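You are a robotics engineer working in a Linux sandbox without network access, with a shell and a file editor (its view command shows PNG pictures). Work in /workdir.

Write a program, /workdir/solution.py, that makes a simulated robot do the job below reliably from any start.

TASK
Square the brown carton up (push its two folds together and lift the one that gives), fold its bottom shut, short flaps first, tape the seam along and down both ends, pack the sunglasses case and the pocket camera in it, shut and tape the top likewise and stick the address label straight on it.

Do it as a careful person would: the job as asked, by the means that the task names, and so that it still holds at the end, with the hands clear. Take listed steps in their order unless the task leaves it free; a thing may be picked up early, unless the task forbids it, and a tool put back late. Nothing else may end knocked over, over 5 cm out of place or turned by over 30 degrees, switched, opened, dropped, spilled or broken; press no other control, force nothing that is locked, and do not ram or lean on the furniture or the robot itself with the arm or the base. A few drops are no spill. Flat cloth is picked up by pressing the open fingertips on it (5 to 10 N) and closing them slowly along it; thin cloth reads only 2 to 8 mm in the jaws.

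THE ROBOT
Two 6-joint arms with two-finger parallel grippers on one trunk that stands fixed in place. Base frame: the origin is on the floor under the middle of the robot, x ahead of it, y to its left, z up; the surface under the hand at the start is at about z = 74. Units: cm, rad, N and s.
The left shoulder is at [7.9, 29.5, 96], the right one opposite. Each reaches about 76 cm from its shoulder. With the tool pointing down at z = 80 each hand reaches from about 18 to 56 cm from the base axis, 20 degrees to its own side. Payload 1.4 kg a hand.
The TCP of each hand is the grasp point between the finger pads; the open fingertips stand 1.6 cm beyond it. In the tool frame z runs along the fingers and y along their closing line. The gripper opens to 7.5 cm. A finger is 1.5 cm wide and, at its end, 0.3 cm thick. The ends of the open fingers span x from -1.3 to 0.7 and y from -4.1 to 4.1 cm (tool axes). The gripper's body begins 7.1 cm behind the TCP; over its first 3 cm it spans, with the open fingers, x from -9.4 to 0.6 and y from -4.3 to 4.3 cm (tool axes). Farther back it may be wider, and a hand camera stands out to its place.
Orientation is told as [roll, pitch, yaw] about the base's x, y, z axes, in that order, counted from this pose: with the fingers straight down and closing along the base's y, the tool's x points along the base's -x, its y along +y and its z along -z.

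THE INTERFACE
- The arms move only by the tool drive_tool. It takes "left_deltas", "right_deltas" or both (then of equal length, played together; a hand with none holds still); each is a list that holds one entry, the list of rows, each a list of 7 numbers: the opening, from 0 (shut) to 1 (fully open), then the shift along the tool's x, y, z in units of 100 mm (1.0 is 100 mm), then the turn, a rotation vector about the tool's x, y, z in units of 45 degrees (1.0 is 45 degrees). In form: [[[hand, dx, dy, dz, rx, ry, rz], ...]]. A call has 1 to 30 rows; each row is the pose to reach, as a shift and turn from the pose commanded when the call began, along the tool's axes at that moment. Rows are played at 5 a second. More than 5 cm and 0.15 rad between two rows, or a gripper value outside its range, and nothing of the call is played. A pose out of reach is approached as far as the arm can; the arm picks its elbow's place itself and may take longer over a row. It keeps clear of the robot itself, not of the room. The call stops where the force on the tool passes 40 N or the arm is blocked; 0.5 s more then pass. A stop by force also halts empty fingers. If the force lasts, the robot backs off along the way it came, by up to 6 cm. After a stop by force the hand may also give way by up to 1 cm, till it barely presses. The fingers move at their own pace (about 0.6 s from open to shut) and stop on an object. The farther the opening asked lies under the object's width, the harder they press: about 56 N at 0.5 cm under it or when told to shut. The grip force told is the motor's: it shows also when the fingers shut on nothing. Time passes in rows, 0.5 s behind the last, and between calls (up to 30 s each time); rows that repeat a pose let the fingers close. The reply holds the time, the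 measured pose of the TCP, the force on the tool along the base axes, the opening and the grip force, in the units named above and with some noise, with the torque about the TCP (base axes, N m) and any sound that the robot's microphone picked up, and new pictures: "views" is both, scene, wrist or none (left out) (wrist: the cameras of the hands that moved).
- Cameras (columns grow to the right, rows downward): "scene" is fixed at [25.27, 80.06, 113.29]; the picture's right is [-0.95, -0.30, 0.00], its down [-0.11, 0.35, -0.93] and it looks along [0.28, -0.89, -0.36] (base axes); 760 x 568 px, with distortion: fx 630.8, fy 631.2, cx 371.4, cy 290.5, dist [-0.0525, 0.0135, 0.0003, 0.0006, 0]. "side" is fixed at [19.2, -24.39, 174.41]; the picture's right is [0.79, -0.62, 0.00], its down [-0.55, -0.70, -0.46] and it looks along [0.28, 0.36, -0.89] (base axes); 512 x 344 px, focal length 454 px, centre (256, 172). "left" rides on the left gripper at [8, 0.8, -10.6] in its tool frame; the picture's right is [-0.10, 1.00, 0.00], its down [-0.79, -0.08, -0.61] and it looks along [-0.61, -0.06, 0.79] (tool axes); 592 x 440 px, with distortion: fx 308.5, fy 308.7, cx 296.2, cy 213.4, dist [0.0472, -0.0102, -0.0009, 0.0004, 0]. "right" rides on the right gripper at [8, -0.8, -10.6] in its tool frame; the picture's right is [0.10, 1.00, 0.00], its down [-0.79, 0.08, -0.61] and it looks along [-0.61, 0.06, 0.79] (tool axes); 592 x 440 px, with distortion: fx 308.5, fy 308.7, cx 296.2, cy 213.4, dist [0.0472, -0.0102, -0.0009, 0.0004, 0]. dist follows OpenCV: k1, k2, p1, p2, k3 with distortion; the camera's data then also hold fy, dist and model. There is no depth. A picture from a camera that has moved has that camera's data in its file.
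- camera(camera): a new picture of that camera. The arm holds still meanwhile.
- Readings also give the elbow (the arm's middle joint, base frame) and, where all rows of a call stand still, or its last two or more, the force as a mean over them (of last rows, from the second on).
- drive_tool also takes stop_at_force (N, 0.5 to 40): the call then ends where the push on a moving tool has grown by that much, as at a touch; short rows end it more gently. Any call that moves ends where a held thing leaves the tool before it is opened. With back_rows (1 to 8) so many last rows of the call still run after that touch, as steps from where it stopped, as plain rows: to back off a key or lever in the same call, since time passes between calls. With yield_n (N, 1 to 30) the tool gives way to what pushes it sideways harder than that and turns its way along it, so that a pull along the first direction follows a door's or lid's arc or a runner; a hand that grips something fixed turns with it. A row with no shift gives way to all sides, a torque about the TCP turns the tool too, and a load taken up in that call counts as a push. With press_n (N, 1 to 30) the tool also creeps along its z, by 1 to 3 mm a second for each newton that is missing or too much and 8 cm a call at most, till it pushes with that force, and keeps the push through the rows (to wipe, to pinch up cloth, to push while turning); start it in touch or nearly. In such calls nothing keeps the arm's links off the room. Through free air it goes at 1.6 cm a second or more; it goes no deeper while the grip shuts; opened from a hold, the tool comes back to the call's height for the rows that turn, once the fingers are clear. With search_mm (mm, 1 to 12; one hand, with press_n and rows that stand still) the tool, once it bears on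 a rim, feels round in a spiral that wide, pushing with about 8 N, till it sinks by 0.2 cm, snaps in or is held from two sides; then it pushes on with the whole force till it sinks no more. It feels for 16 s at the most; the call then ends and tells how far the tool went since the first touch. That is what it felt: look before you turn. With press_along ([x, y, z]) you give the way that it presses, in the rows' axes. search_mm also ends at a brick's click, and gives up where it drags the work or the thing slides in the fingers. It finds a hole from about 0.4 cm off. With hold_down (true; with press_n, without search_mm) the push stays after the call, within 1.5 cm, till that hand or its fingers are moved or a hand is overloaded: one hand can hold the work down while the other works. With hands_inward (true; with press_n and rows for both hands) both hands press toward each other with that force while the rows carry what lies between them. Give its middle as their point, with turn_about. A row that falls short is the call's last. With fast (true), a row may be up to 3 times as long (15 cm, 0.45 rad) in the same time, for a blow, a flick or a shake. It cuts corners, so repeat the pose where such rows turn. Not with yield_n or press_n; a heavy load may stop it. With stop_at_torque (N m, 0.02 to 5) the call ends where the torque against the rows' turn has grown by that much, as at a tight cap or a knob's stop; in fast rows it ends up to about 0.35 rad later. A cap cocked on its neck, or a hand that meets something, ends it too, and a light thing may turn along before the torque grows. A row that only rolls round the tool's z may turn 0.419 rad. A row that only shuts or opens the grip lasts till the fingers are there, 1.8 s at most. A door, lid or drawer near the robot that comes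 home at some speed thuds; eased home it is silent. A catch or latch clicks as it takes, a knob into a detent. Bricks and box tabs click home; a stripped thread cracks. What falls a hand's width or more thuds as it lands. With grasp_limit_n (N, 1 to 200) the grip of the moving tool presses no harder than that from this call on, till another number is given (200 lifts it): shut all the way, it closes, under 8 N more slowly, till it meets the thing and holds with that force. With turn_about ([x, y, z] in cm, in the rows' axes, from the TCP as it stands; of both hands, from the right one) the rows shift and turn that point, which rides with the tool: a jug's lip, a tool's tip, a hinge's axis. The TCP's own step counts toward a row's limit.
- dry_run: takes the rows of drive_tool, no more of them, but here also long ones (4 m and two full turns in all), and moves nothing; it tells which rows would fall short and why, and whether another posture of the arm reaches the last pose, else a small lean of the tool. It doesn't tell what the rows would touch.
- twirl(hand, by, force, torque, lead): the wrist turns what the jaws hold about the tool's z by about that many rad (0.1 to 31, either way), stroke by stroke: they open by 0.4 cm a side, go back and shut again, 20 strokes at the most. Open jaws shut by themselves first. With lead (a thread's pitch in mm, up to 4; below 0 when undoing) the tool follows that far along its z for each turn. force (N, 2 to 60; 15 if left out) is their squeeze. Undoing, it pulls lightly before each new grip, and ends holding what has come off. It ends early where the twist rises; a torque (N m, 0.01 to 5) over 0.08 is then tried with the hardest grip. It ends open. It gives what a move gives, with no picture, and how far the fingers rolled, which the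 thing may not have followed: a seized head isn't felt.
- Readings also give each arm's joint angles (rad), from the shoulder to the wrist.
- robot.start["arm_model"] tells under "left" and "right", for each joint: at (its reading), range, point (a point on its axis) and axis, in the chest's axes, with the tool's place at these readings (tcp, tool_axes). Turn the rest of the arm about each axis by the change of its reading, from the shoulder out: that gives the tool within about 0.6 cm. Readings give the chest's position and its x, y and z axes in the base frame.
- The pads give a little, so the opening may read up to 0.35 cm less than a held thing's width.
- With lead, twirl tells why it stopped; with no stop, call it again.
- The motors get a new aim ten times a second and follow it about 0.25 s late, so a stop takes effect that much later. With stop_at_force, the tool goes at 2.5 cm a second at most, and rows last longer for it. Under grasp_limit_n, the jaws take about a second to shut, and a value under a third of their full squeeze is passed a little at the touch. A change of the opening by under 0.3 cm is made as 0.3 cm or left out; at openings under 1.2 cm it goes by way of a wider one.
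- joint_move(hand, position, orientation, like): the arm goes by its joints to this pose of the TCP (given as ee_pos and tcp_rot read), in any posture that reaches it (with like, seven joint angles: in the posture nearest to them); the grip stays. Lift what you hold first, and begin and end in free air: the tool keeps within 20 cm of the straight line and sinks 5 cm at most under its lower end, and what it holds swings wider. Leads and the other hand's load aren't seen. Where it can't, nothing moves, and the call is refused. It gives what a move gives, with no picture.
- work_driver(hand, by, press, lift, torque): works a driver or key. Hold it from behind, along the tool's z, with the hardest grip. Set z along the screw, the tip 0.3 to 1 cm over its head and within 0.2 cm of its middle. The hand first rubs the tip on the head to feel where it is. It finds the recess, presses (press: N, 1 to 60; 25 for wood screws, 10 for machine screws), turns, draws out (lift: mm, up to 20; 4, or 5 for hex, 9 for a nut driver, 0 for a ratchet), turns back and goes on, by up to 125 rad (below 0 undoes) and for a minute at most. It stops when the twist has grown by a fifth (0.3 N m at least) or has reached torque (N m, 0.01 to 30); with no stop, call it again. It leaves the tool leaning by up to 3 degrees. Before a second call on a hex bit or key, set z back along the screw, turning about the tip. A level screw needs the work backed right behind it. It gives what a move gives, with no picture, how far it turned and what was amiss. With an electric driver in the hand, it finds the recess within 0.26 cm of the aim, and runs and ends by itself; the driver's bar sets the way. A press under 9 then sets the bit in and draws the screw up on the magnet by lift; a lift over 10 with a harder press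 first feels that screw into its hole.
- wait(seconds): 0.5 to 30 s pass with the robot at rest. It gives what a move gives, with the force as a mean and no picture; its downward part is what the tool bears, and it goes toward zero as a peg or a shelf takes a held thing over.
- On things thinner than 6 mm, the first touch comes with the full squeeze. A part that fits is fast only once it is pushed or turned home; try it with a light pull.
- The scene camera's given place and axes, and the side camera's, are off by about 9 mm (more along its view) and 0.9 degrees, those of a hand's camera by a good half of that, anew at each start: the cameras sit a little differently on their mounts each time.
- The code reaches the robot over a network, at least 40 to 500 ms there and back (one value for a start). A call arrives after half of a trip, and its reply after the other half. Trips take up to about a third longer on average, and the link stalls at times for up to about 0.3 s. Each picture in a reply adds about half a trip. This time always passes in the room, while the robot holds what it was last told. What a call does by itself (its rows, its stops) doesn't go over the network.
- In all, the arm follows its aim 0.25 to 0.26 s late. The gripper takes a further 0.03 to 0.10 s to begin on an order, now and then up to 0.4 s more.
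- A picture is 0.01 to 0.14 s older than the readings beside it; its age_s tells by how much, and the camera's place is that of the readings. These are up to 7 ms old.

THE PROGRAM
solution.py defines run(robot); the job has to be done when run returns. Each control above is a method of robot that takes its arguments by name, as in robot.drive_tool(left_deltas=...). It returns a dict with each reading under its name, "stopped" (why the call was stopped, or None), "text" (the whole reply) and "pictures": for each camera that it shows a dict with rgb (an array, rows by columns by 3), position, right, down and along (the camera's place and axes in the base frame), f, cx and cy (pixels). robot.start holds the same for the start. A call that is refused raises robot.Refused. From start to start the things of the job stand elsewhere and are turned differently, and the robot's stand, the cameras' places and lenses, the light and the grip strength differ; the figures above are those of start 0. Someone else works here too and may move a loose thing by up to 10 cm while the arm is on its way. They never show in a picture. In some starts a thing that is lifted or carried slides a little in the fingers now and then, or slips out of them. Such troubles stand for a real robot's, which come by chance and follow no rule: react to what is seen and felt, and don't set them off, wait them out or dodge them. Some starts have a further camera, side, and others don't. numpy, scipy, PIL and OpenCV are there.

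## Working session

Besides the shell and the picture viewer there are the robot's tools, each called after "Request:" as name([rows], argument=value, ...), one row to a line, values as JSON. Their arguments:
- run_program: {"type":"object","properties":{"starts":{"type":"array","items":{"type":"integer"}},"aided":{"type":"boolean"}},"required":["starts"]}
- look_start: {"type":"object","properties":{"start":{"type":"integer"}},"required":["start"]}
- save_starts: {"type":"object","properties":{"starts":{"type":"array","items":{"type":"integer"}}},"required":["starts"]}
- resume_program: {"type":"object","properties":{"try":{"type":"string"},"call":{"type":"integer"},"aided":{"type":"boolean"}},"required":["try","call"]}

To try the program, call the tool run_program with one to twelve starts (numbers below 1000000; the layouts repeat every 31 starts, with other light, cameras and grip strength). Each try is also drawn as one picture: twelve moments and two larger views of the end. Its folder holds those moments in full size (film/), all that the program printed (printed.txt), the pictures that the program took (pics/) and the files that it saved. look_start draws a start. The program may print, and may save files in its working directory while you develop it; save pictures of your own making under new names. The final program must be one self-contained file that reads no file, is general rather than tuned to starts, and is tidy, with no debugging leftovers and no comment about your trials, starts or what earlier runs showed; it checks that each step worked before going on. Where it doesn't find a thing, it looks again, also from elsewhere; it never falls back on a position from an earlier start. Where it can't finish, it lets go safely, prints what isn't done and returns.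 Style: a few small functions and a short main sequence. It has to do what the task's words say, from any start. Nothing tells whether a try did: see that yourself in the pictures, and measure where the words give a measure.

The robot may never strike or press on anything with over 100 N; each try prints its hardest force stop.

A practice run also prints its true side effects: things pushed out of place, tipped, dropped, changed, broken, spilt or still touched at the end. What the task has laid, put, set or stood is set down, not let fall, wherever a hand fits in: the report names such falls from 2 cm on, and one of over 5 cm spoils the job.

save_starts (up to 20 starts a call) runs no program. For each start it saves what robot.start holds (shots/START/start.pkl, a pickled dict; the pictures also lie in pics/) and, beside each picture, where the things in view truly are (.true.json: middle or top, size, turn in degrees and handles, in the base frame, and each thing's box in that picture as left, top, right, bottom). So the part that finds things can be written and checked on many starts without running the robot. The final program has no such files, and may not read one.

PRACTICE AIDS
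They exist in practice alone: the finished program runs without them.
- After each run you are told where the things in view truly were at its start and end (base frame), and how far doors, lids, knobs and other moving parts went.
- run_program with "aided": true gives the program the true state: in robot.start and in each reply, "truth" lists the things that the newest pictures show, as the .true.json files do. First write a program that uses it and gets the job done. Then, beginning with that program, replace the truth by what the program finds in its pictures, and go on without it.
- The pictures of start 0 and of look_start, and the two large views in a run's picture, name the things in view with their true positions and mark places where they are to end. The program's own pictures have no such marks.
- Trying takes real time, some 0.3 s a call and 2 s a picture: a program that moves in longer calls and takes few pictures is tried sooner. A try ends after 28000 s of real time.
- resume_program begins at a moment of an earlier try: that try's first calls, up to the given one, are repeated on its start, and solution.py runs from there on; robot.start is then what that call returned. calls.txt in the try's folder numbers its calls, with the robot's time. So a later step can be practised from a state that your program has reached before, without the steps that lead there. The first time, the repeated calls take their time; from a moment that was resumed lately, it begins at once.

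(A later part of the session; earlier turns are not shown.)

```bash
cd /workdir && cat src/b0_things.py src/b1_sight.py src/b2_models.py src/b3_job.py src/g_main.py
```

```text
# ---------------------------------------------------------------- the things

LONG, SHORT, HIGH, FLAP, BOARD = 20.0, 14.0, 10.1, 7.0, 0.35    # the carton
CARTON = vec(SHORT / 2 + BOARD, LONG / 2 + BOARD, HIGH / 2 + BOARD)
CARTON_SLACK = (4, 6, 6, 6, 6)    # degrees that its walls and flaps may stand otherwise than expected
TRAY_TOP, TRAY, GUN_BOARD = TABLE + 1.2, vec(16.5, 8.5, 0.6), vec(16.5, 7.5, 0.6)
LABEL_LENGTH, LABEL_WIDTH = 11.4, 7.6
BENDS_AT, SAG = -1.9, 14    # where along it a held label bends, and by how many degrees
SIZES = {"case": vec(5.2, 14, 3.8), "camera": vec(5.6, 9.6, 3.4), "label": vec(LABEL_LENGTH, LABEL_WIDTH, 0.2)}
ROLL, ROLLER, HANDLE = vec(4.1, 1.0, 0), vec(14.2, -5.1, 0), vec(-6, -1.7, -0.8)    # on the tape gun
ROLLER_RADIUS, GUN_HEIGHT, GUN_WEIGHT = 1.15, TRAY_TOP + 2.9, 4.9
TAPING_YAW = -42.0


# ---------------------------------------------------------------- seeing

# Each colour is a line between two shades (log red/green, log blue/green), a width, and a range of log brightness against the table's.
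COLOURS = {"card": ((0.20, -0.42), (0.38, -0.80), 0.19, -1.7, 1), "tape": ((0.38, -0.74), (0.72, -1.60), 0.22, -2.2, 1),
           "red": ((0.60, 0.10), (1.30, 0.25), 0.35, -2.6, 1), "blue": ((-0.35, 0.36), (-0.65, 0.60), 0.27, -2.0, 1),
           "green": ((-0.18, -0.03), (-0.36, -0.10), 0.13, -1.7, 1), "white": ((-0.03, 0.06), (0.06, -0.12), 0.16, -0.25, 1),
           "dark": ((0.0, 0.06), (0.05, -0.08), 0.10, -5, -0.35)}
FINGERS = np.array([(0, 440), (0, 320), (185, 155), (235, 155), (235, 325), (345, 325), (345, 150), (400, 150), (592, 320), (592, 440)])


def soft(value):
    """A smooth step from 0 to 1 where the value turns positive."""
    return 0.5 + 0.5 * np.tanh(value)


def sample(image, pixels):
    """The values of an image at pixels (column, row), and 0 outside it."""
    return map_coordinates(image, (pixels[..., 1], pixels[..., 0]), order=1)


class Part(NamedTuple):
    """A convex piece of a thing."""
    colour: str
    corners: np.ndarray


def corners_of(parts):
    return np.vstack([part.corners for part in parts])


class Edges(NamedTuple):
    """Points on an outline, as mixes of the parts' corners, and where a picture shows them."""
    mix: np.ndarray
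    normal: np.ndarray
    pixel: np.ndarray
    weight: np.ndarray
    in_sight: np.ndarray

    def misses(self, view, corners):
        return ((view.project(self.mix @ corners) - self.pixel) * self.normal).sum(1) * self.weight

    def agreeing(self, view, corners):
        """Which share of the outline lies on the edges, if enough of it is in sight."""
        hits = (self.weight > 0) & (abs(self.misses(view, corners)) < 1.6)
        return hits @ self.in_sight / max(self.in_sight.sum(), 0.6 * len(hits), 1)


class View:
    """A picture from a hand's camera, free of distortion and of colour cast, with the place it was taken from."""

    def __init__(self, hand, picture):
        self.hand, self.reading = hand, camera_frame(picture).child(hand.mount.inverse())
        self.camera, self.maps = hand.camera(self.reading, hand.errors), {}
        self.focal, self.centre = vec(picture["f"], picture.get("fy", picture["f"])), vec(picture["cx"], picture["cy"])
        lens = np.column_stack([np.diag(self.focal), self.centre]).tolist() + [[0, 0, 1]]
        self.rgb = cv2.undistort(np.asarray(picture["rgb"], np.uint8), np.array(lens), vec(*picture.get("dist", [0] * 5)))
        levels = np.log(cv2.GaussianBlur(self.rgb.astype(np.float32), (0, 0), 0.7) + 3)
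        shade, light = levels[..., ::2] - levels[..., 1:2], levels[..., 1]
        if hand.grey is None:
            pale = (light > np.percentile(light, 60)) & (np.abs(shade).max(2) < 0.25)
            hand.grey = np.median(shade[pale], 0), np.median(light[pale])
        self.shade, self.light = shade - hand.grey[0], light - hand.grey[1]
        fingers = cv2.fillPoly(np.zeros(light.shape, np.uint8), [FINGERS], 1) & (self.light < -0.6)
        self.clear = cv2.erode(np.float32(self.rgb.any(2) & ~fingers.astype(bool)), np.ones((5, 5)))

    def likeness(self, colour):
        if colour not in self.maps:
            a, b, width, darkest, lightest = map(np.float32, COLOURS[colour])
            share = ((self.shade - a) @ (b - a) / ((b - a) @ (b - a))).clip(0, 1)
            off = np.linalg.norm(self.shade - a - share[..., None] * (b - a), axis=2)
            likeness = soft(3 - 3 * off / width) * soft(6 * (self.light - darkest)) * soft(6 * (lightest - self.light))
            printed = colour == "white"
            self.maps[colour] = cv2.morphologyEx(likeness, cv2.MORPH_CLOSE, np.ones((7, 7))) if printed else likeness
        return self.maps[colour]

    def project(self, points):
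        local = self.camera.local(points)
        return self.centre + self.focal * local[..., :2] / local[..., 2:].clip(1.5)

    def share(self, colour, points):
        """How many of the points show a colour, and how many are in sight."""
        pixels = self.project(points)
        in_sight = sample(self.clear, pixels)
        return vec((sample(self.likeness(colour), pixels) * in_sight).sum(), in_sight.sum())

    def outline(self, parts, colour, spacing):
        """Points along the outline of the parts of a colour, as mixes of corners, and their outward normals."""
        corners, mixes, normals, first = corners_of(parts), [], [], 0
        pixels, single, covered = self.project(corners), np.eye(len(corners)), np.zeros(self.light.shape, np.uint8)
        for part in parts:
            if part.colour == colour:
                ring = first + cv2.convexHull(np.float32(pixels[first:first + len(part.corners)]), returnPoints=False)[:, 0]
                cv2.fillConvexPoly(covered, np.int32(16 * pixels[ring]), 1, shift=4)
                for a, b in zip(ring, np.roll(ring, -1)):
                    count = int(norm(corners[b] - corners[a]) / spacing + 0.7)
                    shares = (np.arange(count)[:, None] + 0.5) / max(count, 1)
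                    mixes.append((1 - shares) * single[a] + shares * single[b])
                    normals += [unit((pixels[b] - pixels[a])[::-1] * (1, -1))] * count
            first += len(part.corners)
        mix, normal = np.vstack(mixes), np.reshape(normals, (-1, 2))
        outer = sample(np.float32(covered), self.project(mix @ corners) + 2.5 * normal) < 0.3
        return mix[outer], normal[outer]

    def agreement(self, parts, shifts):
        """For each shift of the parts, how much of their outline has their colour inside it and not outside."""
        total = 0
        for colour in {part.colour for part in parts}:
            mix, normal = self.outline(parts, colour, 1.6)
            pixels, likeness = self.project(mix @ corners_of(parts) + shifts[:, None]), cv2.blur(self.likeness(colour), (5, 5))
            inside, outside = sample(likeness, pixels - 6 * normal), sample(likeness, pixels + 6 * normal)
            total = total + ((inside * (1.3 - outside) - 0.3) * sample(self.clear, pixels + 6 * normal)).sum(1)
        return total

    def edges(self, parts, reach):
        """Where, within some pixels of the parts' outline, their colour ends."""
        found, steps = [], np.arange(-reach - 2, reach + 2.1, 0.5)
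        for colour in {part.colour for part in parts}:
            mix, normal = self.outline(parts, colour, 0.7)
            pixel, offsets = self.project(mix @ corners_of(parts)), steps[4:-4]
            inside, clear = (sample(image, pixel[:, None] + steps[:, None] * normal[:, None]) for image in (self.likeness(colour), self.clear))
            fall = (inside[:, :-8] - inside[:, 8:]).clip(0) * clear[:, 8:]
            best = (fall * np.exp(-0.5 * (offsets / reach) ** 2)).argmax(1)
            slope = (inside[:, 3:-5] - inside[:, 5:-3]).clip(0) * (abs(offsets - offsets[best, None]) <= 2) + 1e-9
            strength = fall[np.arange(len(best)), best]
            found.append((mix, normal, pixel + (slope @ offsets / slope.sum(1))[:, None] * normal, strength * (strength > 0.35), clear.min(1)))
        return Edges(*map(np.concatenate, zip(*found)))


def solve(misses, start, guess, spread, scale, rounds=2):
    """The numbers that make the misses least, keeping within about spread of the guess and making light of misses over scale."""
    numbers, spread = np.array(start, float), np.array(spread, float)
    for _ in range(rounds):
        now, step = misses(numbers), np.zeros(len(numbers))
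        slopes = np.column_stack([(misses(numbers + 1e-3 * change) - now) * 1e3 for change in np.diag(spread)])
        for _ in range(4):
            trust = slopes.T / (scale ** 2 + (now + slopes @ step) ** 2)
            step = -np.linalg.solve(trust @ slopes + np.eye(len(step)), trust @ now + (numbers - guess) / spread)
        numbers = numbers + step * spread
    return numbers


def fit(scene, guess, spread, views, reaches=(12, 8, 5, 3, 3)):
    """Change a scene's numbers until its outline lies on the edges in the views. Tells them, and which share of it does in each view."""
    numbers = guess
    for reach in reaches:
        edges = [view.edges(scene(numbers), reach) for view in views]

        def misses(trial):
            corners = corners_of(scene(trial))
            return np.concatenate([found.misses(view, corners) for found, view in zip(edges, views)])
        numbers = solve(misses, numbers, guess, spread, reach / 4)
    corners = corners_of(scene(numbers))
    return numbers, vec(*(found.agreeing(view, corners) for found, view in zip(edges, views)))


def search(model, guess, views, span, turns, shapes=((),)):
    """The frame within a span of the guess, turned by one of the turns, and the shape with which a model agrees best with the views."""
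    shifts = np.array(list(itertools.product(np.arange(-span, span + 0.1), np.arange(-span, span + 0.1), [0])))
    options = list(itertools.product(map(guess.turned, turns), shapes))
    scores = np.array([sum(view.agreement(model(frame, *shape), shifts) for view in views) for frame, shape in options])
    option, shift = np.unravel_index(scores.argmax(), scores.shape)
    frame, shape = options[option]
    return Frame(frame.p + shifts[shift], frame.R), shape


def locate(model, guess, views, span=11, turns=range(-30, 31, 6), shapes=((),), slack=()):
    """Where a thing stands level near a guess, its shape's numbers, and how much of its outline the best view shows there."""
    def place(numbers):
        return level(*numbers[:2], guess.p[2], numbers[2])
    rough, shape = search(model, guess, views, span, turns, shapes)
    numbers, shares = fit(lambda numbers: model(place(numbers), *numbers[3:]), np.r_[rough.p[:2], rough.yaw, shape], np.r_[1, 1, 3, slack], views)
    return place(numbers), numbers[3:], shares.max()


# ---------------------------------------------------------------- what the things look like

def block(colour, frame, xs, ys, zs):
    return Part(colour, frame.p + np.array(list(itertools.product(xs, ys, zs))) @ frame.R.T)


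def disc(colour, frame, radius, zs):
    return Part(colour, np.array([frame.at(radius * cosd(angle), radius * sind(angle), z) for angle in range(0, 360, 15) for z in zs]))


def rounded(colour, frame, size, bevel):
    corners = [block(colour, frame, *np.outer(size / 2 - bevel * (1 - axis), (-1, 1))).corners for axis in (X, Y, Z)]
    return Part(colour, np.vstack(corners))


def tube_parts(tube, angle=2, foot=FLAP):
    """The carton lying on its front wall, opened by an angle. Its frame is under that wall's middle; foot is its far end's length."""
    def panel(y, z, slope, width, half, layer):
        frame = Frame(tube.at(0, y, z), tube.R @ turn(X, -slope))
        return [block("card", frame, (-half, half), (-width, 0), layer),
                block("card", frame, (-half - FLAP, half + foot), (BOARD - width, -BOARD), layer)]
    under, over = (-BOARD, 0), (0, BOARD)
    bottom = [block("card", tube, (HIGH / 2,), (-LONG / 2, LONG / 2), (0, SHORT))] if foot < FLAP else []
    return (panel(LONG / 2, BOARD, 0, LONG, HIGH / 2, under) + panel(-LONG / 2, BOARD, angle, SHORT, HIGH / 2 - BOARD, under)
            + panel(LONG / 2, BOARD, angle, SHORT, HIGH / 2 - BOARD, over)
            + panel(LONG / 2 - SHORT * cosd(angle), BOARD + SHORT * sind(angle), 0, LONG, HIGH / 2, over) + bottom)


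def carton_parts(box, shear, *angles):
    """The upright carton. Its frame lies amid the upper hinges; the angles are its left, right, far and near flap's."""
    across = turn(Z, shear)
    slant = np.column_stack([across[:, 0], Y, Z])
    parts = [block("card", Frame(box.p, box.R @ slant), (-CARTON[0], CARTON[0]), (-CARTON[1], CARTON[1]), (max(TABLE - box.p[2], BOARD - HIGH - FLAP), -BOARD / 2))]
    sides = [(across @ turn(Z, 90 * end), end * LONG / 2 * Y - BOARD * Z, SHORT) for end in (1, -1)]
    sides += [(turn(Z, 90 - 90 * end), end * SHORT / 2 * across[:, 0], LONG) for end in (1, -1)]
    for (outward, hinge, width), angle in zip(sides, angles):
        flap = box.child(Frame(hinge, outward @ turn(Y, -angle)))
        parts.append(block("card", flap, (0, BOARD), (BOARD - width / 2, width / 2 - BOARD), (0, FLAP)))
    return parts


def gun_parts(gun):
    """The tape gun's handle and hub."""
    return [rounded("blue", gun.moved(-8.32, -1.69), vec(13.15, 2.14, 3.34), 0.38), disc("blue", gun.moved(*ROLL), 3.56, (2.5,))]


def tape_parts(gun):
    """The tape on the gun, from its roll to the roller."""
    return [Part("tape", corners_of([disc("tape", gun.moved(*middle), radius, (-2.4, 2.4)) for middle, radius in ((ROLL, 5.4), (ROLLER, ROLLER_RADIUS))]))]


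def case_parts(case):
    return [rounded("red", case, SIZES["case"], 0.6)]


def camera_parts(camera):
    """The pocket camera's body, lens ring and flash."""
    return [block("dark", camera, (-2.7, 2.7), (-4.7, 4.7), (-1.7, 0.7)), disc("white", camera.moved(0, -1.3), 2.0, (1.6,)),
            block("white", camera, (0.6, 1.6), (2.05, 3.75), (0.8,))]


def label_parts(label, start=-LABEL_LENGTH / 2):
    return [block("white", label, (start, LABEL_LENGTH / 2), (-LABEL_WIDTH / 2, LABEL_WIDTH / 2), (0,))]


def hanging_parts(label, sag):
    """A label whose free end hangs down from the end that is held."""
    held = Frame(label.at(BENDS_AT), label.R @ turn(Y, -sag))
    return label_parts(label, BENDS_AT) + [block("white", held, (-LABEL_LENGTH / 2 - BENDS_AT, 0), (-LABEL_WIDTH / 2, LABEL_WIDTH / 2), (0,))]


def feeder_parts(label):
    return label_parts(label) + [block("dark", label, (-2.9, 8.4), (-5.9, 5.9), (-7.5, -0.2))]


MODELS = {"tape gun": gun_parts, "case": case_parts, "camera": camera_parts, "label": feeder_parts}


def on_tray(tray):
    """Where to begin looking for the case, the pocket camera and the label."""
    return {"case": tray.moved(-4.5, 0, 2.5), "camera": tray.moved(-12.8, 0, 2.3), "label": tray.moved(7.3, 0, 8.1)}


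def tray_parts(tray):
    things = on_tray(tray)
    return [block("green", tray, (-15.8, 15.8), (-7.8, 7.8), (TRAY[2],))] + case_parts(things["case"]) + feeder_parts(things["label"])


# ---------------------------------------------------------------- finding the things

def viewing_way(point, azimuth, slant, distance, roll=0.0):
    """A pose that has a point in the free half of the hand's picture."""
    sight = tool(azimuth, slant, roll)
    R = sight @ turn(Y, 17)
    return Way(point - distance * sight[:, 2] + R @ vec(-8, 0, 12.2), R, WIDE)


def safe_to_look(job, hand, way):
    """Whether a hand can go to a way, well over the things on the table and away from the robot itself."""
    q, margin = hand.joints(way)
    if margin < 9 or q[2] > 116:
        return False
    balls = hand.balls(way)
    return ((balls[:, 2] - balls[:, 3]).min() > 92 and balls[:, 0].max() < 56 and clearance(balls, SHOULDERS) > 2
            and clearance(balls, job.carton_space()) > 2 and gap_between(balls, hand.other.balls(rest_way(hand.other, 15))) > 6)


def varied_viewpoints(job, hand, point, count):
    """Poses to see a point from that differ as much as they can in every joint, in the order of the wrist's roll."""
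    options = itertools.product(range(-180, 180, 20), (20, 35, 50, 62), (36, 46), (-90, -45, 0, 45, 90))
    ways = [way for way in (viewing_way(point, *option) for option in options) if safe_to_look(job, hand, way)]
    angles = np.array([hand.joints(way)[0] for way in ways])
    scaled, chosen = angles / angles.std(0), [0]
    while len(chosen) < count:
        chosen.append(np.linalg.norm(scaled[:, None] - scaled[chosen], axis=2).min(1).argmax())
    return [ways[k] for k in sorted(chosen, key=lambda k: angles[k, 5])]


def open_to_view(job, point, hand, way):
    """1 if the line of sight from a way to a point passes well clear of the label feeder."""
    if job.feeder is None or norm(point - job.feeder.p) < 5:
        return 1
    sight = unit(way.p + way.R @ (hand.mount.p - FINGERTIP) - point)
    return clearance(beads(point + 4 * sight, point + 20 * sight, 0, 9), job.feeder_blocks()) / 5


def next_viewpoint(job, hands, point, views):
    """The handiest hand and pose to see a point from, well away from where the views were taken."""
    def viewpoints():
        options = itertools.product(range(-120, 121, 15), (-4, 8, 20, 32, 44, 56), (30, 36, 44, 52), (0, -45, 45))
        for (aside, *more), hand in itertools.product(sorted(options, key=lambda option: abs(option - vec(0, 30, 44, 0)) @ (1, 2, 2, 0.7)), hands):
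            way = viewing_way(point, heading(point - shoulder(hand.side)) + aside, *more)
            if all(norm(way.p - view.reading.at(*FINGERTIP)) > 9 for view in views[-3:]) and safe_to_look(job, hand, way):
                yield hand, way
    return easiest(viewpoints(), functools.partial(open_to_view, job, point)) or (hands[0], rest_way(hands[0], -10))


def view_from(job, hand, way):
    job.rig.travel({hand: way, hand.other: rest_way(hand.other, 15)}, must_arrive=False)
    return take_views(job.rig, [hand])


def take_views(rig, hands):
    rig.call("wait", seconds=0.6)
    return [hand.look() for hand in hands]


def calibrate(rig, views, flat):
    """Work out the arms' errors from views of the flat carton. Tells where it lies and how well each view agrees."""
    def sighting(view):
        """The carton's edges in one view, wherever the arm's errors have put them."""
        rough = search(tube_parts, flat, [view], 7, range(-12, 13, 3))[0]

        def scene(numbers):
            return tube_parts(rough.child(nudge(numbers)))
        return view.edges(scene(fit(scene, np.zeros(6), (2, 2, 1, 3, 3, 3), [view])[0]), 3)

    def scene(numbers):
        for view in views:
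            view.camera = view.hand.camera(view.reading, numbers[3:].reshape(2, -1)[int(view.hand.side < 0)])
        return corners_of(tube_parts(level(*numbers[:2], TABLE, numbers[2])))

    def misses(numbers):
        corners = scene(numbers)
        return np.concatenate([found.misses(view, corners) for found, view in zip(edges, views)])
    spread = np.r_[10, 10, 20, ERROR_SPREAD, ERROR_SPREAD] / 4    # edge points share their errors, so they count for less
    numbers = guess = np.r_[flat.p[:2], flat.yaw, np.zeros(len(spread) - 3)]
    edges = [sighting(view) for view in views]
    for scale in (20, 6, 2, 0.7, 0.7):
        numbers = solve(misses, numbers, guess, spread, scale, rounds=1)
        corners, flat = scene(numbers), level(*numbers[:2], TABLE, numbers[2])
        if scale <= 2:
            edges = [view.edges(tube_parts(flat), 3 + scale) for view in views]
    for hand, errors in zip(rig.hands, numbers[3:].reshape(2, -1)):
        hand.errors = errors
    return flat, vec(*(found.agreeing(view, corners) for found, view in zip(edges, views)))


def table_edge(views):
    """How far ahead of the robot the pale table begins."""
    xs = np.arange(14, 42, 0.5)
    rows = [np.linspace((x, -15, TABLE), (x, 40, TABLE), 100) for x in xs]
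    pale, in_sight = np.transpose([sum(view.share("white", row) for view in views) for row in rows])
    shares = pale / (in_sight + 20)
    return xs[(shares[3:] - shares[:-3]).argmax()] + 0.75


class Job:
    """The robot, and what it knows of the things on the table."""

    def __init__(self, robot):
        self.rig = Rig(robot)
        self.carton = self.gun = self.gun_home = self.gun_board = self.tray = self.feeder = self.leaflet = self.edge = self.spot = self.tape_spot = self.label = None
        self.loose = {}    # what still lies on the tray
        self.opened = 2.0    # the angle between the carton's walls
        self.flaps = np.zeros(4)    # how far the left, right, far and near flap are folded in
        self.carton_seen_at = None    # after how many moves

    def is_shut(self):
        return self.flaps[2:].min() > 80

    def carton_space(self):
        """A block that holds the carton and its flaps."""
        if self.carton is None:
            return []
        top = self.carton.p[2] + (FLAP * cosd(self.flaps.min()) if self.carton.p[2] > TABLE else SHORT * sind(self.opened) + 1)
        return [(level(*self.carton.p[:2], TABLE, self.carton.yaw), vec(13, 13, top - TABLE))]

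    def blocks(self, *but):
        """What the hands have to keep clear of."""
        blocks = [*self.boards(), *self.feeder_blocks(), (self.leaflet, vec(5, 26, 15))]
        blocks += [(frame, SIZES[name] / 2) for name, frame in self.loose.items() if name not in but]
        blocks += [(Frame(self.gun.at(*ROLL), turn(Z, angle)), vec(4.9, 2.7, 2.9)) for angle in (0, 60, 120)]
        return blocks + [(self.gun.moved(-9.3, -1.7), vec(6, 1.1, 1.7)), (self.gun.moved(11, -3.5), vec(4.3, 2.8, 2.9))]

    def feeder_blocks(self):
        return [(self.feeder.moved(2.9, 0, -3.8), vec(5.4, 5.9, 3.75)), (self.feeder.moved(-2.85, 0, -0.15), vec(0.35, 4.8, 0.1))]

    def boards(self):
        return [(self.tray, TRAY), (self.gun_board, GUN_BOARD)]

    def room_around(self, spot, half):
        """How far a rectangle on the table is from the tray and the tape gun's board."""
        grid = itertools.product(np.linspace(-half[0], half[0], 7), np.linspace(-half[1], half[1], 9), TRAY[2:])
        return clearance(np.pad(spot.p + np.array(list(grid)) @ spot.R.T, ((0, 0), (0, 1))), self.boards())

    def is_free(self, spot, from_edge, from_tray):
        """Whether the carton can stand on a spot."""
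        return spot.p[0] >= self.edge + from_edge and self.room_around(spot, CARTON) > from_tray

    def free_spot(self, x, yaw):
        """The place nearest to the robot's middle where the carton can stand."""
        return easiest([(level(x, y, TABLE, yaw),) for y in np.arange(0, 20, 0.5)], lambda spot: self.is_free(spot, 0, 2.5))[0]

    def find(self, what, model, guess, hands, enough=0.62, **options):
        """Look for a thing from one place after another, till it is plain or two looks agree. Two hands look first from where they rest."""
        views, aim = [], guess
        for _ in range(7):
            views += view_from(self, *next_viewpoint(self, hands, aim.p, views)) if views or len(hands) == 1 else take_views(self.rig, hands)
            frame, shape, share = locate(model, guess, views[-3:], **options)
            self.seen(what, frame, shape, share, views[-3:], model)
            if share > enough or share > 0.45 and aim is not guess and frame.near(aim, 0.7, 4):
                self.rig.travel({hand: rest_way(hand) for hand in self.rig.hands})
                return frame, shape, views[-3:]
            aim = frame if share > 0.35 else guess
        raise Trouble(f"the {what} was not found")

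    def find_lying(self, angles, foot=FLAP):
        """Where the carton lies, and how far it is open: about one of the angles."""
        if self.carton_seen_at != self.rig.moves:
            self.carton, (self.opened,), _ = self.find("lying carton", functools.partial(tube_parts, foot=foot), level(*self.carton.p[:2], TABLE, self.carton.yaw),
                                                       self.rig.hands, shapes=[(angle,) for angle in angles], slack=(3,))
            self.carton_seen_at = self.rig.moves
        return self.carton

    def find_upright(self):
        """Where the carton stands. A flap that plainly stands otherwise than expected is noted."""
        if self.carton_seen_at != self.rig.moves:
            self.carton, shape, views = self.find("carton", carton_parts, self.carton, self.rig.hands, shapes=[(0, *self.flaps)], slack=CARTON_SLACK)
            self.carton_seen_at = self.rig.moves
            for k, others in enumerate([] if self.is_shut() else [(0, 28, 86)] * 2 + [(0, 52)] * 2):
                angles = (shape[k + 1], *others)
                scores = [sum(view.agreement(carton_parts(self.carton, *shape[:k + 1], angle, *shape[k + 2:]), ZERO[None])[0] for view in views) for angle in angles]
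                if max(scores) > scores[0] + 7:
                    self.flaps[k] = angles[np.argmax(scores)]
                    self.note("FLAP", k, vec(*scores))
        return self.carton

    def find_gun(self):
        self.gun = self.find("tape gun", gun_parts, self.gun, [self.rig.left], 0.75)[0]
        return self.gun

    def resting_at(self, name, place):
        """An item at a place, on the tray or beside it."""
        floor = TRAY_TOP if (abs(self.tray.local(place.p)) < TRAY)[:2].all() else TABLE
        return level(*place.p[:2], floor + SIZES[name][2] / 2, place.yaw)

    def find_loose(self, name):
        found, _, views = self.find(name, MODELS[name], self.loose[name], [self.rig.right], span=13, turns=range(-48, 49, 6))
        self.loose[name] = found if name == "label" else locate(MODELS[name], self.resting_at(name, found), views, 1, (0,))[0]
        return self.loose[name]

    def last_look(self, hand, what, frame):
        """Where the hand that is about to take a thing sees it, unless it has been moved."""
        views = [hand.look()]
        (near, _, share), (anywhere, _, best) = locate(MODELS[what], frame, views, 1, (0,)), locate(MODELS[what], frame, views)
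        self.seen(what, near, (), share, views, MODELS[what])
        expect(best < max(0.5, share + 0.05) or anywhere.near(frame, 2, 10), f"the {what} has been moved")
        return near if share > 0.5 else frame

    def find_hanging_label(self, hand, guess):
        def label(numbers):
            return guess.moved(BENDS_AT).child(nudge(numbers[:6])).moved(-BENDS_AT)

        def scene(numbers):
            return hanging_parts(label(numbers), numbers[6])
        views = take_views(self.rig, [hand])
        starts = [vec(x, y, 0, 0, 0, angle, SAG) for x, y, angle in itertools.product((0, 1.5), (0, -1.5, 1.5), (0, -12, 12))]
        numbers, (share,) = max((fit(scene, start, (0.6, 0.6, 0.4, 3, 5, 8, 6), views, (20, 14, 8, 5, 3)) for start in starts), key=lambda found: found[1][0])
        self.seen("hanging", label(numbers), numbers, share, views, lambda frame, *numbers: scene(vec(*numbers)))
        expect(share > 0.42, "the label is not in the jaws")
        return label(numbers)


def get_to_know_arms(job):
    """Find the flat carton and use it to work out the arms' errors. Tells the views that were taken of it."""
    rig = job.rig
    rig.travel({hand: above(hand, hand.way, 103) for hand in rig.hands})
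    for swing in (-40, -25, -55):
        rig.travel({hand: rest_way(hand, swing) for hand in rig.hands})
        flat = search(tube_parts, level(45, 20, TABLE, 0), take_views(rig, rig.hands), 18, range(-40, 41, 5))[0]
        views = [view for hand in rig.hands for way in varied_viewpoints(job, hand, flat.at(0, -SHORT / 2), 9) for view in view_from(job, hand, way)]
        job.carton, shares = calibrate(rig, views, flat)
        job.note("calibrated", (shares * 100).round(), *(hand.errors for hand in rig.hands))
        if np.median(shares) > 0.6:
            return views
    raise Trouble("the flat carton was not found")


def survey(job):
    job.edge = table_edge(get_to_know_arms(job))
    job.gun = job.find("tape gun", gun_parts, level(45, 41, GUN_HEIGHT, 0), [job.rig.left], 0.75, span=16)[0]
    job.gun_board = job.gun.moved(0.7, 0, TABLE + TRAY[2] - GUN_HEIGHT)
    job.tray = job.find("tray", tray_parts, level(48, -23, TABLE + TRAY[2], 0), [job.rig.right], 0.5, span=20, turns=range(0, 360, 10))[0]
    job.loose = on_tray(job.tray)
    job.feeder = job.loose["label"]
    job.leaflet = level(max(60, job.carton.p[0] + 15) + 5, job.carton.p[1] - SHORT / 2, TABLE, 0)
    job.spot, job.tape_spot = job.free_spot(max(36, job.edge + 8.5), 0), job.free_spot(max(38.5, job.edge + 10.5), TAPING_YAW)


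# ---------------------------------------------------------------- the job

def open_carton(job):
    attempt(job, survey)
    attempt(job, square_up)


def fold_flaps(job):
    attempt(job, fold_short_flaps)
    attempt(job, fold_long_flaps)


def shut_bottom(job):
    attempt(job, stand_up, job.spot, FLAP)
    fold_flaps(job)


def tape_bottom(job):
    attempt(job, turn_gun)
    attempt(job, tape_seam)


def fill_carton(job):
    attempt(job, slide_carton, job.spot.moved(4, 2))
    attempt(job, lay_on_side)
    attempt(job, stand_up, job.spot, 0.5)
    attempt(job, drag_to, packing_spot(job))
    attempt(job, pack_case)
    attempt(job, pack_camera)


def shut_top(job):
    attempt(job, drag_to, job.spot, 3)
    fold_flaps(job)


def tape_top(job):
    attempt(job, tape_seam)
    attempt(job, return_gun)


def stick_label(job):
    attempt(job, make_way_for_label)
    attempt(job, place_label)
    attempt(job, press_label)


def run(robot):
    job = Job(robot)
    stages = [open_carton, shut_bottom, tape_bottom, fill_carton, shut_top, tape_top, stick_label]
    for k, stage in enumerate(stages):
        try:
            stage(job)
        except Trouble:
            print("Not done:", ", ".join(left.__name__.replace("_", " ") for left in stages[k:]))
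            return
    print("The carton is packed, taped and labelled.")
```

```bash
cd /workdir && cat src/a_core.py; cat dev/mk dev/final dev/ed.py; cat dev/x9.py
```

```text
"""Make up the brown carton, pack it, tape it shut and label it.

Units are cm, degrees and N, in the robot's base frame.
"""
import contextlib
import functools
import itertools
import re
from typing import NamedTuple

import cv2
import numpy as np
from scipy.ndimage import map_coordinates
from scipy.spatial.transform import Rotation

X, Y, Z = np.eye(3)
ZERO = np.zeros(3)
TABLE = 74.0


class Trouble(Exception):
    """A step did not work."""


def expect(condition, complaint):
    if not condition and not MOCK:
        raise Trouble(complaint)


# ---------------------------------------------------------------- geometry

def vec(*parts):
    return np.array(parts, float)


def norm(v):
    return float(np.linalg.norm(v))


def unit(v):
    return np.asarray(v, float) / norm(v)


def cosd(angle):
    return np.cos(np.radians(angle))


def sind(angle):
    return np.sin(np.radians(angle))


def wrap(angle, period=360):
    return (angle + period / 2) % period - period / 2


def heading(v):
    return float(np.degrees(np.arctan2(v[1], v[0])))


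def turn(axis, angle):
    x, y, z = axis
    K = np.array([[0, -z, y], [z, 0, -x], [-y, x, 0]])
    return np.eye(3) + sind(angle) * K + (1 - cosd(angle)) * K @ K


def rotvec(R):
    return Rotation.from_matrix(R).as_rotvec()


def matrix(rotation_vector):
    return Rotation.from_rotvec(rotation_vector).as_matrix()


class Frame(NamedTuple):
    """Where a thing is: a point of it and its axes."""
    p: np.ndarray
    R: np.ndarray

    def at(self, x=0.0, y=0.0, z=0.0):
        return self.p + self.R @ vec(x, y, z)

    def local(self, points):
        return (points - self.p) @ self.R

    def moved(self, x=0.0, y=0.0, z=0.0):
        return Frame(self.at(x, y, z), self.R)

    def turned(self, angle):
        return Frame(self.p, turn(Z, angle) @ self.R)

    def child(self, inner):
        """A frame that is given in this one's axes."""
        return Frame(self.at(*inner.p), self.R @ inner.R)

    def inverse(self):
        return Frame(-self.p @ self.R, self.R.T)

    def near(self, other, distance, angle):
        return norm((self.p - other.p)[:2]) < distance and abs(wrap(self.yaw - other.yaw)) < angle

    @property
    def yaw(self):
        return heading(self.R[:, 0])


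def level(x, y, z, yaw):
    return Frame(vec(x, y, z), turn(Z, yaw))


def nudge(numbers):
    """A frame from a shift and a rotation vector."""
    return Frame(numbers[:3], matrix(np.radians(numbers[3:])))


def camera_frame(picture):
    return Frame(vec(*picture["position"]), matrix(rotvec(np.column_stack([picture[axis] for axis in ("right", "down", "along")]))))


# ---------------------------------------------------------------- the arms

DOWN = np.diag([-1.0, 1.0, -1.0])
FINGERTIP, WRIST = vec(0, 0, 1.6), vec(-4.4, 0, -16.6)
UPPER_ARM, FOREARM, WRIST_LINK = 26.4, 25.23, 7.4
JOINT_LOW, JOINT_HIGH = vec(-140, -88, -20, -74.2, -88, -118), vec(140, 118, 161, 101.8, 88, 118)
JOINT_STIFFNESS = vec(140, 140, 140, 17.5, 17.5, 17.5)    # N cm per degree
ERROR_SPREAD = vec(0.6, 0.4, 0.5, 2, 1.2, 3, *[0.6] * 3, *[0.35] * 6)    # joint offsets, the arm's shift, the camera's shift and turn
WIDE, FULL_GRIP = 7.5, 200
DECK = (level(0, 0, 77, 0), vec(16.5, 60, 10))    # what the arms stand on
TABLE_TOP = (level(60, 0, TABLE - 5, 0), vec(45, 80, 5))
SHOULDERS = [(level(6, y, 100, 0), vec(6, 6, 14)) for y in (-30, 30)]


class Way(NamedTuple):
    """A pose for a hand's working point, with the jaws' opening and the force to push with."""
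    p: np.ndarray
    R: np.ndarray
    grip: float = None
    push: np.ndarray = ZERO

    def shifted(self, by):
        return self._replace(p=self.p + by)

    def jaws(self, grip):
        return self._replace(grip=grip)

    def pushing(self, push):
        return self._replace(push=push)


def tool(azimuth, lean, roll=0.0):
    """Tool axes with the fingers leaning from straight down to point toward an azimuth."""
    return turn(Z, azimuth) @ turn(Y, -lean) @ turn(Z, roll) @ DOWN


def shoulder(side):
    return vec(6, 30 * side, 96)


def arm_joints(side, tcp, R):
    """Joint angles for a pose, and by about how many degrees it lies within the arm's range."""
    wrist = tcp + R @ WRIST - shoulder(side)
    swing = heading(wrist)
    M = turn(Z, -swing) @ R @ DOWN
    pitch, roll = heading((M[2, 2], M[0, 2])), heading((M[1, 1], M[1, 0]))
    lean = -np.degrees(np.arcsin(np.clip(M[1, 2], -1, 1)))
    out, up = norm(wrist[:2]) - 2 + WRIST_LINK * sind(pitch), wrist[2] + WRIST_LINK * cosd(pitch)
    span = np.hypot(out, up)
    elbow = np.degrees(np.arccos(np.clip((span ** 2 - UPPER_ARM ** 2 - FOREARM ** 2) / (2 * UPPER_ARM * FOREARM), -1, 1)))
    lift = heading((up, out)) - heading((UPPER_ARM + FOREARM * cosd(elbow), FOREARM * sind(elbow)))
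    q = vec(swing, lift, elbow, pitch + 180 - lift - elbow, lean, roll)
    return q, min((q - JOINT_LOW).min(), (JOINT_HIGH - q).min(), 4 * (UPPER_ARM + FOREARM - span))


def arm_chain(side, q):
    """The pose for joint angles, with a point on each joint's axis and the axes."""
    A = turn(Z, q[0])
    points = [shoulder(side), shoulder(side) + 2 * A[:, 0]]
    for length, slope in zip((UPPER_ARM, FOREARM, WRIST_LINK), np.cumsum(q[1:4])):
        points.append(points[-1] + length * A @ turn(Y, slope)[:, 2])
    B = A @ turn(Y, q[1:4].sum() - 180)
    C = B @ turn(X, q[4])
    R = C @ turn(Z, q[5]) @ DOWN
    axes = [Z, A[:, 1], A[:, 1], A[:, 1], B[:, 0], C[:, 2]]
    return points[-1] - R @ WRIST, R, np.array(points + points[-1:]), np.array(axes)


def beads(start, end, radius, count):
    return np.column_stack([np.linspace(start, end, count), np.full(count, radius)])


def hand_beads(side, opening):
    """Balls (x, y, z, radius in tool axes) that fill the gripper, its camera and the wrist."""
    parts = [beads((-4.4, 0, -10), (-4.4, 0, -19), 3.0, 4), beads((1, 0, -10), (8, 0, -11), 1.0, 4),
             [(8.4, 0.8 * side, -11.2, 1.8)], beads((-8, 0, -7.2), (-0.8, 0, -7.2), 1.4, 4)]
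    for s in (-1, 1):
        plate, finger = s * max(3.1, opening / 2 + 1.3), s * (opening / 2 + 0.2)
        parts += [beads((-8, plate, -7.2), (-0.8, plate, -7.2), 1.4, 4),
                  beads((-0.3, finger, 0), (-0.5, finger + 0.5 * s, -5), 0.6, 4), [(0, finger, 1.3, 0.2)],
                  beads((-1.9, finger, 0), (-8.4, finger + 0.5 * s, -5.5), 0.6, 6)]
    return np.vstack(parts)


def clearance(balls, blocks):
    """The least distance from balls to blocks, each a frame and its half sizes."""
    least = np.inf
    for frame, half in blocks:
        d = np.abs(frame.local(balls[:, :3])) - half
        least = min(least, (np.linalg.norm(d.clip(0), axis=1) + d.max(1).clip(None, 0) - balls[:, 3]).min())
    return least


def gap_between(balls, others):
    return (np.linalg.norm(balls[:, None, :3] - others[:, :3], axis=2) - balls[:, 3:] - others[:, 3]).min()


class Hand:
    """One arm: what it reads, what it was last told, and the point of it that does the work."""

    def __init__(self, rig, name, side):
        self.rig, self.name, self.side = rig, name, side
        self.point, self.load, self.load_at = FINGERTIP, 0.0, ZERO
        self.way, self.aside = Way(ZERO, DOWN, WIDE), False
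        self.errors = np.zeros(len(ERROR_SPREAD))
        self.felt = ZERO    # how much higher the fingers are than the camera tells, as felt on the table
        self.grey = None    # the table as the hand's camera shows it
        self.read(rig.robot.start)
        self.mount = self.reading.inverse().child(camera_frame(rig.robot.start["pictures"][name]))
        self.resync()

    @property
    def other(self):
        return self.rig.hands[self.side > 0]

    def read(self, reply):
        self.reading = Frame(vec(*reply[self.name + "_ee_pos"]), Rotation.from_euler("xyz", reply[self.name + "_tcp_rot"]).as_matrix() @ DOWN)
        self.tcp, self.R = self.bent(self.reading, self.errors[:6], self.errors[6:9] + self.felt)
        self.opening = reply[self.name + "_gripper_width"]

    def bent(self, pose, angles, shift):
        """A pose of the tool after each joint has turned a little and the whole arm has shifted."""
        q = arm_joints(self.side, *pose)[0]
        (p0, R0), (p1, R1) = arm_chain(self.side, q)[:2], arm_chain(self.side, q + angles)[:2]
        return Frame(pose.p + p1 - p0 + shift, R1 @ R0.T @ pose.R)

    def camera(self, reading, errors):
        """Where the hand's camera truly is at a reading of the tool."""
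        return self.bent(reading, errors[:6], errors[6:9]).child(self.mount).child(nudge(errors[9:]))

    def look(self):
        return View(self, self.rig.call("camera", camera=self.name)["pictures"][self.name])

    @property
    def p(self):
        return self.tcp + self.R @ self.point

    def resync(self):
        """After a stop the robot counts from where the hand is."""
        self.sent, self.bias = self.reading, ZERO
        self.way = Way(self.p, self.R, self.way.grip)

    def touches_at(self, height):
        """Take note that the hand, which rests on something, is truly at this height."""
        higher = (height - self.p[2]) * Z
        self.felt, self.tcp, self.way = self.felt + higher, self.tcp + higher, self.way.shifted(higher)

    def work_with(self, point=FINGERTIP, load=0.0, load_at=ZERO):
        """From now on ways are for this point (tool axes), and the arm bears this load."""
        self.way = self.way.shifted(self.way.R @ (point - self.point))
        self.point, self.load, self.load_at = point, load, load_at

    def joints(self, way):
        return arm_joints(self.side, way.p - way.R @ self.point, way.R)

    def balls(self, way):
        """Balls that fill the hand at a way, and the wrist's motor that stands out behind it."""
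        balls = hand_beads(self.side, way.grip or 0.0)
        _, _, points, axes = arm_chain(self.side, self.joints(way)[0])
        return np.vstack([np.column_stack([(balls[:, :3] - self.point) @ way.R.T + way.p, balls[:, 3]]),
                          beads(points[4] + 3 * axes[4], points[4] + 7.6 * axes[4], 2.9, 3)])

    def forearm(self, way):
        points = arm_chain(self.side, self.joints(way)[0])[2]
        return np.vstack([beads(points[2], points[3], 3.5, 8), beads(points[3], points[4], 3.5, 3)])

    def ease(self, ways, blocks=()):
        """1 if the ways are well in reach and clear of the blocks, under 0 if they are not at all."""
        return min(1.0, *(min(self.joints(w)[1] / 10, clearance(self.balls(w), [DECK, *blocks])) for w in ways))

    def command(self, way):
        """The pose to ask for, so that the soft joints come to rest at the way and push as it says."""
        tcp, R, points, axes = arm_chain(self.side, self.joints(way)[0])
        torque = np.cross(axes, tcp + R @ self.point - points) @ way.push
        torque += np.cross(axes, tcp + R @ self.load_at - points) @ Z * self.load
        return self.bent(Frame(way.p - way.R @ self.point, way.R), torque / JOINT_STIFFNESS - self.errors[:6], self.bias - self.errors[6:9] - self.felt)

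    def between(self, a, b, share, by_joints):
        if by_joints:
            tcp, R = arm_chain(self.side, (1 - share) * self.joints(a)[0] + share * self.joints(b)[0])[:2]
            return Way(tcp + R @ self.point, R, b.grip)
        R = a.R @ matrix(share * rotvec(a.R.T @ b.R))
        return Way(a.p + share * (b.p - a.p), R, b.grip, a.push + share * (b.push - a.push))

    def rows_needed(self, a, b, step, by_joints):
        poses = [self.command(self.between(a, b, share, by_joints)) for share in np.linspace(0, 1, 5)]
        rates = [max(norm(p - p0) / step, norm(rotvec(R0.T @ R)) / 0.13) for (p0, R0), (p, R) in zip(poses, poses[1:])]
        return max(1, int(np.ceil(4 * max(rates))))

    def send(self, poses):
        """The poses as rows, which count from the pose that was sent last."""
        (p0, R0), self.sent = self.sent, poses[-1][:2]
        return [[[float(grip / WIDE), *(R0.T @ (p - p0) / 10).tolist(), *(rotvec(R0.T @ R) * 4 / np.pi).tolist()] for p, R, grip in poses]]

    def miss(self, firmly=False):
        """By how much the hand is off its way. Unless firmly, the direction it pushes in is left out."""
        miss = self.way.p - self.p
        return miss if firmly or not self.way.push.any() else miss - miss @ unit(self.way.push) * unit(self.way.push)

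    def move(self, *ways, **options):
        return self.rig.move({self: list(ways)}, **options)

    def settle(self, way, **options):
        return self.rig.settle({self: way}, **options)

    def set_jaws(self, grip, **options):
        return self.move(self.way.jaws(grip), hold=2, **options)

    def holds(self, width, within):
        """Whether the jaws come to rest on something of this width."""
        before = np.inf
        while self.opening < before - 0.05:
            before = self.opening
            self.rig.call("wait", seconds=0.5)
        return abs(self.opening - width) < within

    def back_off(self, by):
        """Stop pushing, without dragging along what the hand touches, and move away."""
        self.bias, here = ZERO, Way(self.p, self.way.R)
        self.move(here, here, here.shifted(by), step=2)


class Rig:
    """Both arms, moved along ways."""

    def __init__(self, robot):
        self.robot, self.heard, self.moves = robot, "", 0
        self.left, self.right = self.hands = Hand(self, "left", 1), Hand(self, "right", -1)

    def call(self, name, **arguments):
        try:
            reply = getattr(self.robot, name)(**arguments)
        except self.robot.Refused as refusal:
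            raise Trouble(str(refusal)) from refusal
        self.heard += f" {reply.get('heard') or ''}"
        if "left_ee_pos" in reply:
            for hand in self.hands:
                hand.read(reply)
        return reply

    def has_heard(self, sound):
        """Whether there was such a sound since this was last asked."""
        heard, self.heard = self.heard, ""
        return sound in heard

    def move(self, plans, step=3.5, hold=0, steer=0.0, firmly=False, by_joints=False, **options):
        """Play each hand's ways together. With steer, that share of the miss is made up for from then on."""
        plans = {hand: [ways] if isinstance(ways, Way) else ways for hand, ways in plans.items()}
        rows = {hand: [] for hand in plans}
        for k in range(max(map(len, plans.values()))):
            goals = {hand: ways[min(k, len(ways) - 1)] for hand, ways in plans.items()}
            goals = {hand: way.jaws(hand.way.grip) if way.grip is None else way for hand, way in goals.items()}
            count = max(hand.rows_needed(hand.way, goal, step, by_joints) for hand, goal in goals.items())
            for hand, goal in goals.items():
                rows[hand] += [hand.between(hand.way, goal, (i + 1) / count, by_joints) for i in range(count)]
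                hand.way = goal
        went = self.play({hand: ways + ways[-1:] * hold for hand, ways in rows.items()}, options)
        for hand in plans:
            hand.bias = np.clip(hand.bias + steer * hand.miss(firmly), -3, 3)
        return went

    def play(self, rows, options):
        """Tells whether all rows were in reach."""
        rows = {hand: self.within_limits(hand, ways) for hand, ways in rows.items()}
        length, self.moves = max(map(len, rows.values())), self.moves + 1
        for first in range(0, length, 30):
            parts = {hand: (poses + poses[-1:] * length)[first:min(first + 30, length)] for hand, poses in rows.items()}
            reply = self.call("drive_tool", **{hand.name + "_deltas": hand.send(part) for hand, part in parts.items()}, **options)
            fell_short = re.search(r"out of reach.*?row (\d+)", reply["text"])
            for hand, part in parts.items():
                if reply["stopped"] or fell_short:
                    hand.resync()
                if fell_short and not reply["stopped"]:
                    hand.sent = part[int(fell_short[1]) - 1][:2]
            expect(not reply["stopped"], reply["stopped"])
            if fell_short:
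                return False
        return True

    @staticmethod
    def within_limits(hand, ways):
        """The poses to send for these ways, with more put in where a step would be too long."""
        poses, (p0, R0) = [], hand.sent
        for way in ways:
            p, R = hand.command(way)
            swing = rotvec(R0.T @ R)
            count = int(max(norm(p - p0) / 4.8, norm(swing) / 0.145)) + 1
            poses += [(p0 + (p - p0) * i / count, R0 @ matrix(swing * i / count), way.grip) for i in range(1, count + 1)]
            p0, R0 = p, R
        return poses

    def settle(self, goals, within=0.2, tries=3, firmly=False, **options):
        """Go to the ways and correct until the readings agree with them."""
        for _ in range(tries):
            if not self.move(goals, hold=1, steer=0.8, firmly=firmly, **options):
                return False
            if all(norm(hand.miss(firmly)) < within for hand in goals):
                break
        return True

    def travel(self, plans, must_arrive=True):
        """A long way through free air."""
        if all(norm(way.p - hand.way.p) + norm(way.R - hand.way.R) < 0.01 and way.grip == hand.way.grip for hand, way in plans.items()):
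            return
        for hand in plans:
            hand.bias = ZERO
        expect(self.move(plans, by_joints=True) or not must_arrive, "an arm fell short of its way")
        for hand in plans:
            if not hand.load and (norm(hand.miss()) > 1 or norm(rotvec(hand.R.T @ hand.way.R)) > 0.05):
                self.call("wait", seconds=1)
                hand.resync()


def easiest(options, ease):
    """The first of the options that is easy enough, or else the easiest."""
    best, best_ease = None, -np.inf
    for option in options:
        value = ease(*option)
        if value > best_ease:
            best, best_ease = option, value
        if value >= 1:
            break
    return best

#!/usr/bin/env python3
# mk exp.py [run_prefix call]  -> solution.py (dev build)
import sys,glob,pickle,base64
s=''.join(open(f).read() for f in sorted(glob.glob('/workdir/src/*.py')))+open('/workdir/dev/harness.py').read()
def stream(run,name):
    f=open(sorted(glob.glob(f'/workdir/runs/{run}*'))[-1]+'/'+name,'rb')
    while True:
        try: yield pickle.load(f)
        except EOFError: return
if len(sys.argv)>2:
    L=[(next(r['clock'] for k,r in stream(run,'replies.pkl') if k==int(n)),next(st for st in stream(run,'state.pkl') if st[0]==int(n))) for run,n in zip(sys.argv[2::2],sys.argv[3::2])]
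    s=s.replace('RESUME = None','RESUME = '+repr(base64.b64encode(pickle.dumps(L)).decode()))
import os
s=s.replace('QUIET = ()','QUIET = '+repr(tuple(os.environ.get('Q','').split(',')))+'; UNTIL = '+os.environ.get('U','0'))
compile(s,'s','exec')
open('/workdir/solution.py','w').write(s+open('/workdir/dev/'+sys.argv[1]).read())
#!/usr/bin/env python3
# builds the tidy solution.py from src/
import glob,re,ast,collections,sys
s=''.join(open(f).read() for f in sorted(glob.glob('/workdir/src/*.py')))
s=re.sub(r'^ *(job|self|hand\.rig\.job)\.(note|snap|seen)\(.*\n','',s,flags=re.M)
for a in (' and not MOCK',' or MOCK and along == 11',' or MOCK'): s=s.replace(a,'')
s=re.sub(r'\n+# -----','\n\n\n# -----',s)
assert not re.search(r'MOCK|\.note\b|\.seen\(|\.lab\(|\.where\(|\.snap\b',s)
t=ast.parse(s)
uses=collections.Counter([n.id for n in ast.walk(t) if isinstance(n,ast.Name) and isinstance(n.ctx,ast.Load)]+[n.attr for n in ast.walk(t) if isinstance(n,ast.Attribute) and isinstance(n.ctx,ast.Load)])
for n in ast.walk(t):
    if isinstance(n,(ast.FunctionDef,ast.ClassDef)) and not uses[n.name] and n.name not in('run','__init__'): print('unused',n.name)
    if isinstance(n,ast.Attribute) and isinstance(n.ctx,ast.Store) and not uses[n.attr]: print('unused attr',n.attr)
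    if isinstance(n,(ast.FunctionDef,ast.Module)):
        st={m.id for m in ast.walk(n) if isinstance(m,ast.Name) and isinstance(m.ctx,ast.Store)}|({a.arg for a in n.args.args} if hasattr(n,'args') else set())
        ld={m.id for m in ast.walk(n) if isinstance(m,ast.Name) and isinstance(m.ctx,ast.Load)}
        if st-ld-{'_','self'}: print('unused in',getattr(n,'name','module'),st-ld-{'_','self'})
import builtins
defined={m.id for m in ast.walk(t) if isinstance(m,ast.Name) and isinstance(m.ctx,ast.Store)}|{m.name for m in ast.walk(t) if isinstance(m,(ast.FunctionDef,ast.ClassDef,ast.ExceptHandler))}|{m.arg for m in ast.walk(t) if isinstance(m,ast.arg)}|{m.asname or m.name for m in ast.walk(t) if isinstance(m,ast.alias)}|set(dir(builtins))
print('undefined',{m.id for m in ast.walk(t) if isinstance(m,ast.Name)}-defined)
open(sys.argv[1] if len(sys.argv)>1 else '/workdir/solution.py','w').write(s); print(s.count('\n'),'lines; longest',max(map(len,s.split('\n'))))
import re
def sub(f, a, b):
    p='/workdir/'+(f if '/' in f else 'src/'+f+'.py'); s=open(p).read()
    assert s.count(a)==1, (f, s.count(a), a[:70])
    open(p,'w').write(s.replace(a,b))
def fn(f, name, new):
    """replace a top-level function or a method (by its indentation)"""
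    p='/workdir/'+(f if '/' in f else 'src/'+f+'.py'); s=open(p).read()
    m=list(re.finditer(r'^((?:    )?)def '+name+r'\(.*\n(?:(?:\1    .*)?\n)*', s, re.M)); assert len(m)==1,(name,len(m)); m=m[0]
    tail=m[0][len(m[0].rstrip('\n')):]
    open(p,'w').write(s[:m.start()]+(new.strip('\n')+tail if new.strip() else '')+s[m.end():])
STEPS = [(survey,), (square_up,), (stand_up, 'job.spot', 'FLAP'), (fold_short_flaps,), (lambda job: 0,), (fold_long_flaps,), (turn_gun,), (tape_seam,),
         (slide_carton, 'job.spot.moved(4, 2)'), (lay_on_side,), (stand_up, 'job.spot', '0.5'), (drag_to, 'packing_spot(job)'), (pack_case,), (pack_camera,), (drag_to, 'job.spot', '3'), (fold_short_flaps,),
         (lambda job: 0,), (fold_long_flaps,), (tape_seam,), (return_gun,), (make_way_for_label,), (place_label,), (press_label,)]
def experiment(job):
    while job.done < (UNTIL or len(STEPS)):
        f, *a = STEPS[job.done]; job.done += 1; a = [eval(x, globals(), dict(job=job)) for x in a]
        attempt(job, f, *a)
        job.note('== ' + f.__name__)
```

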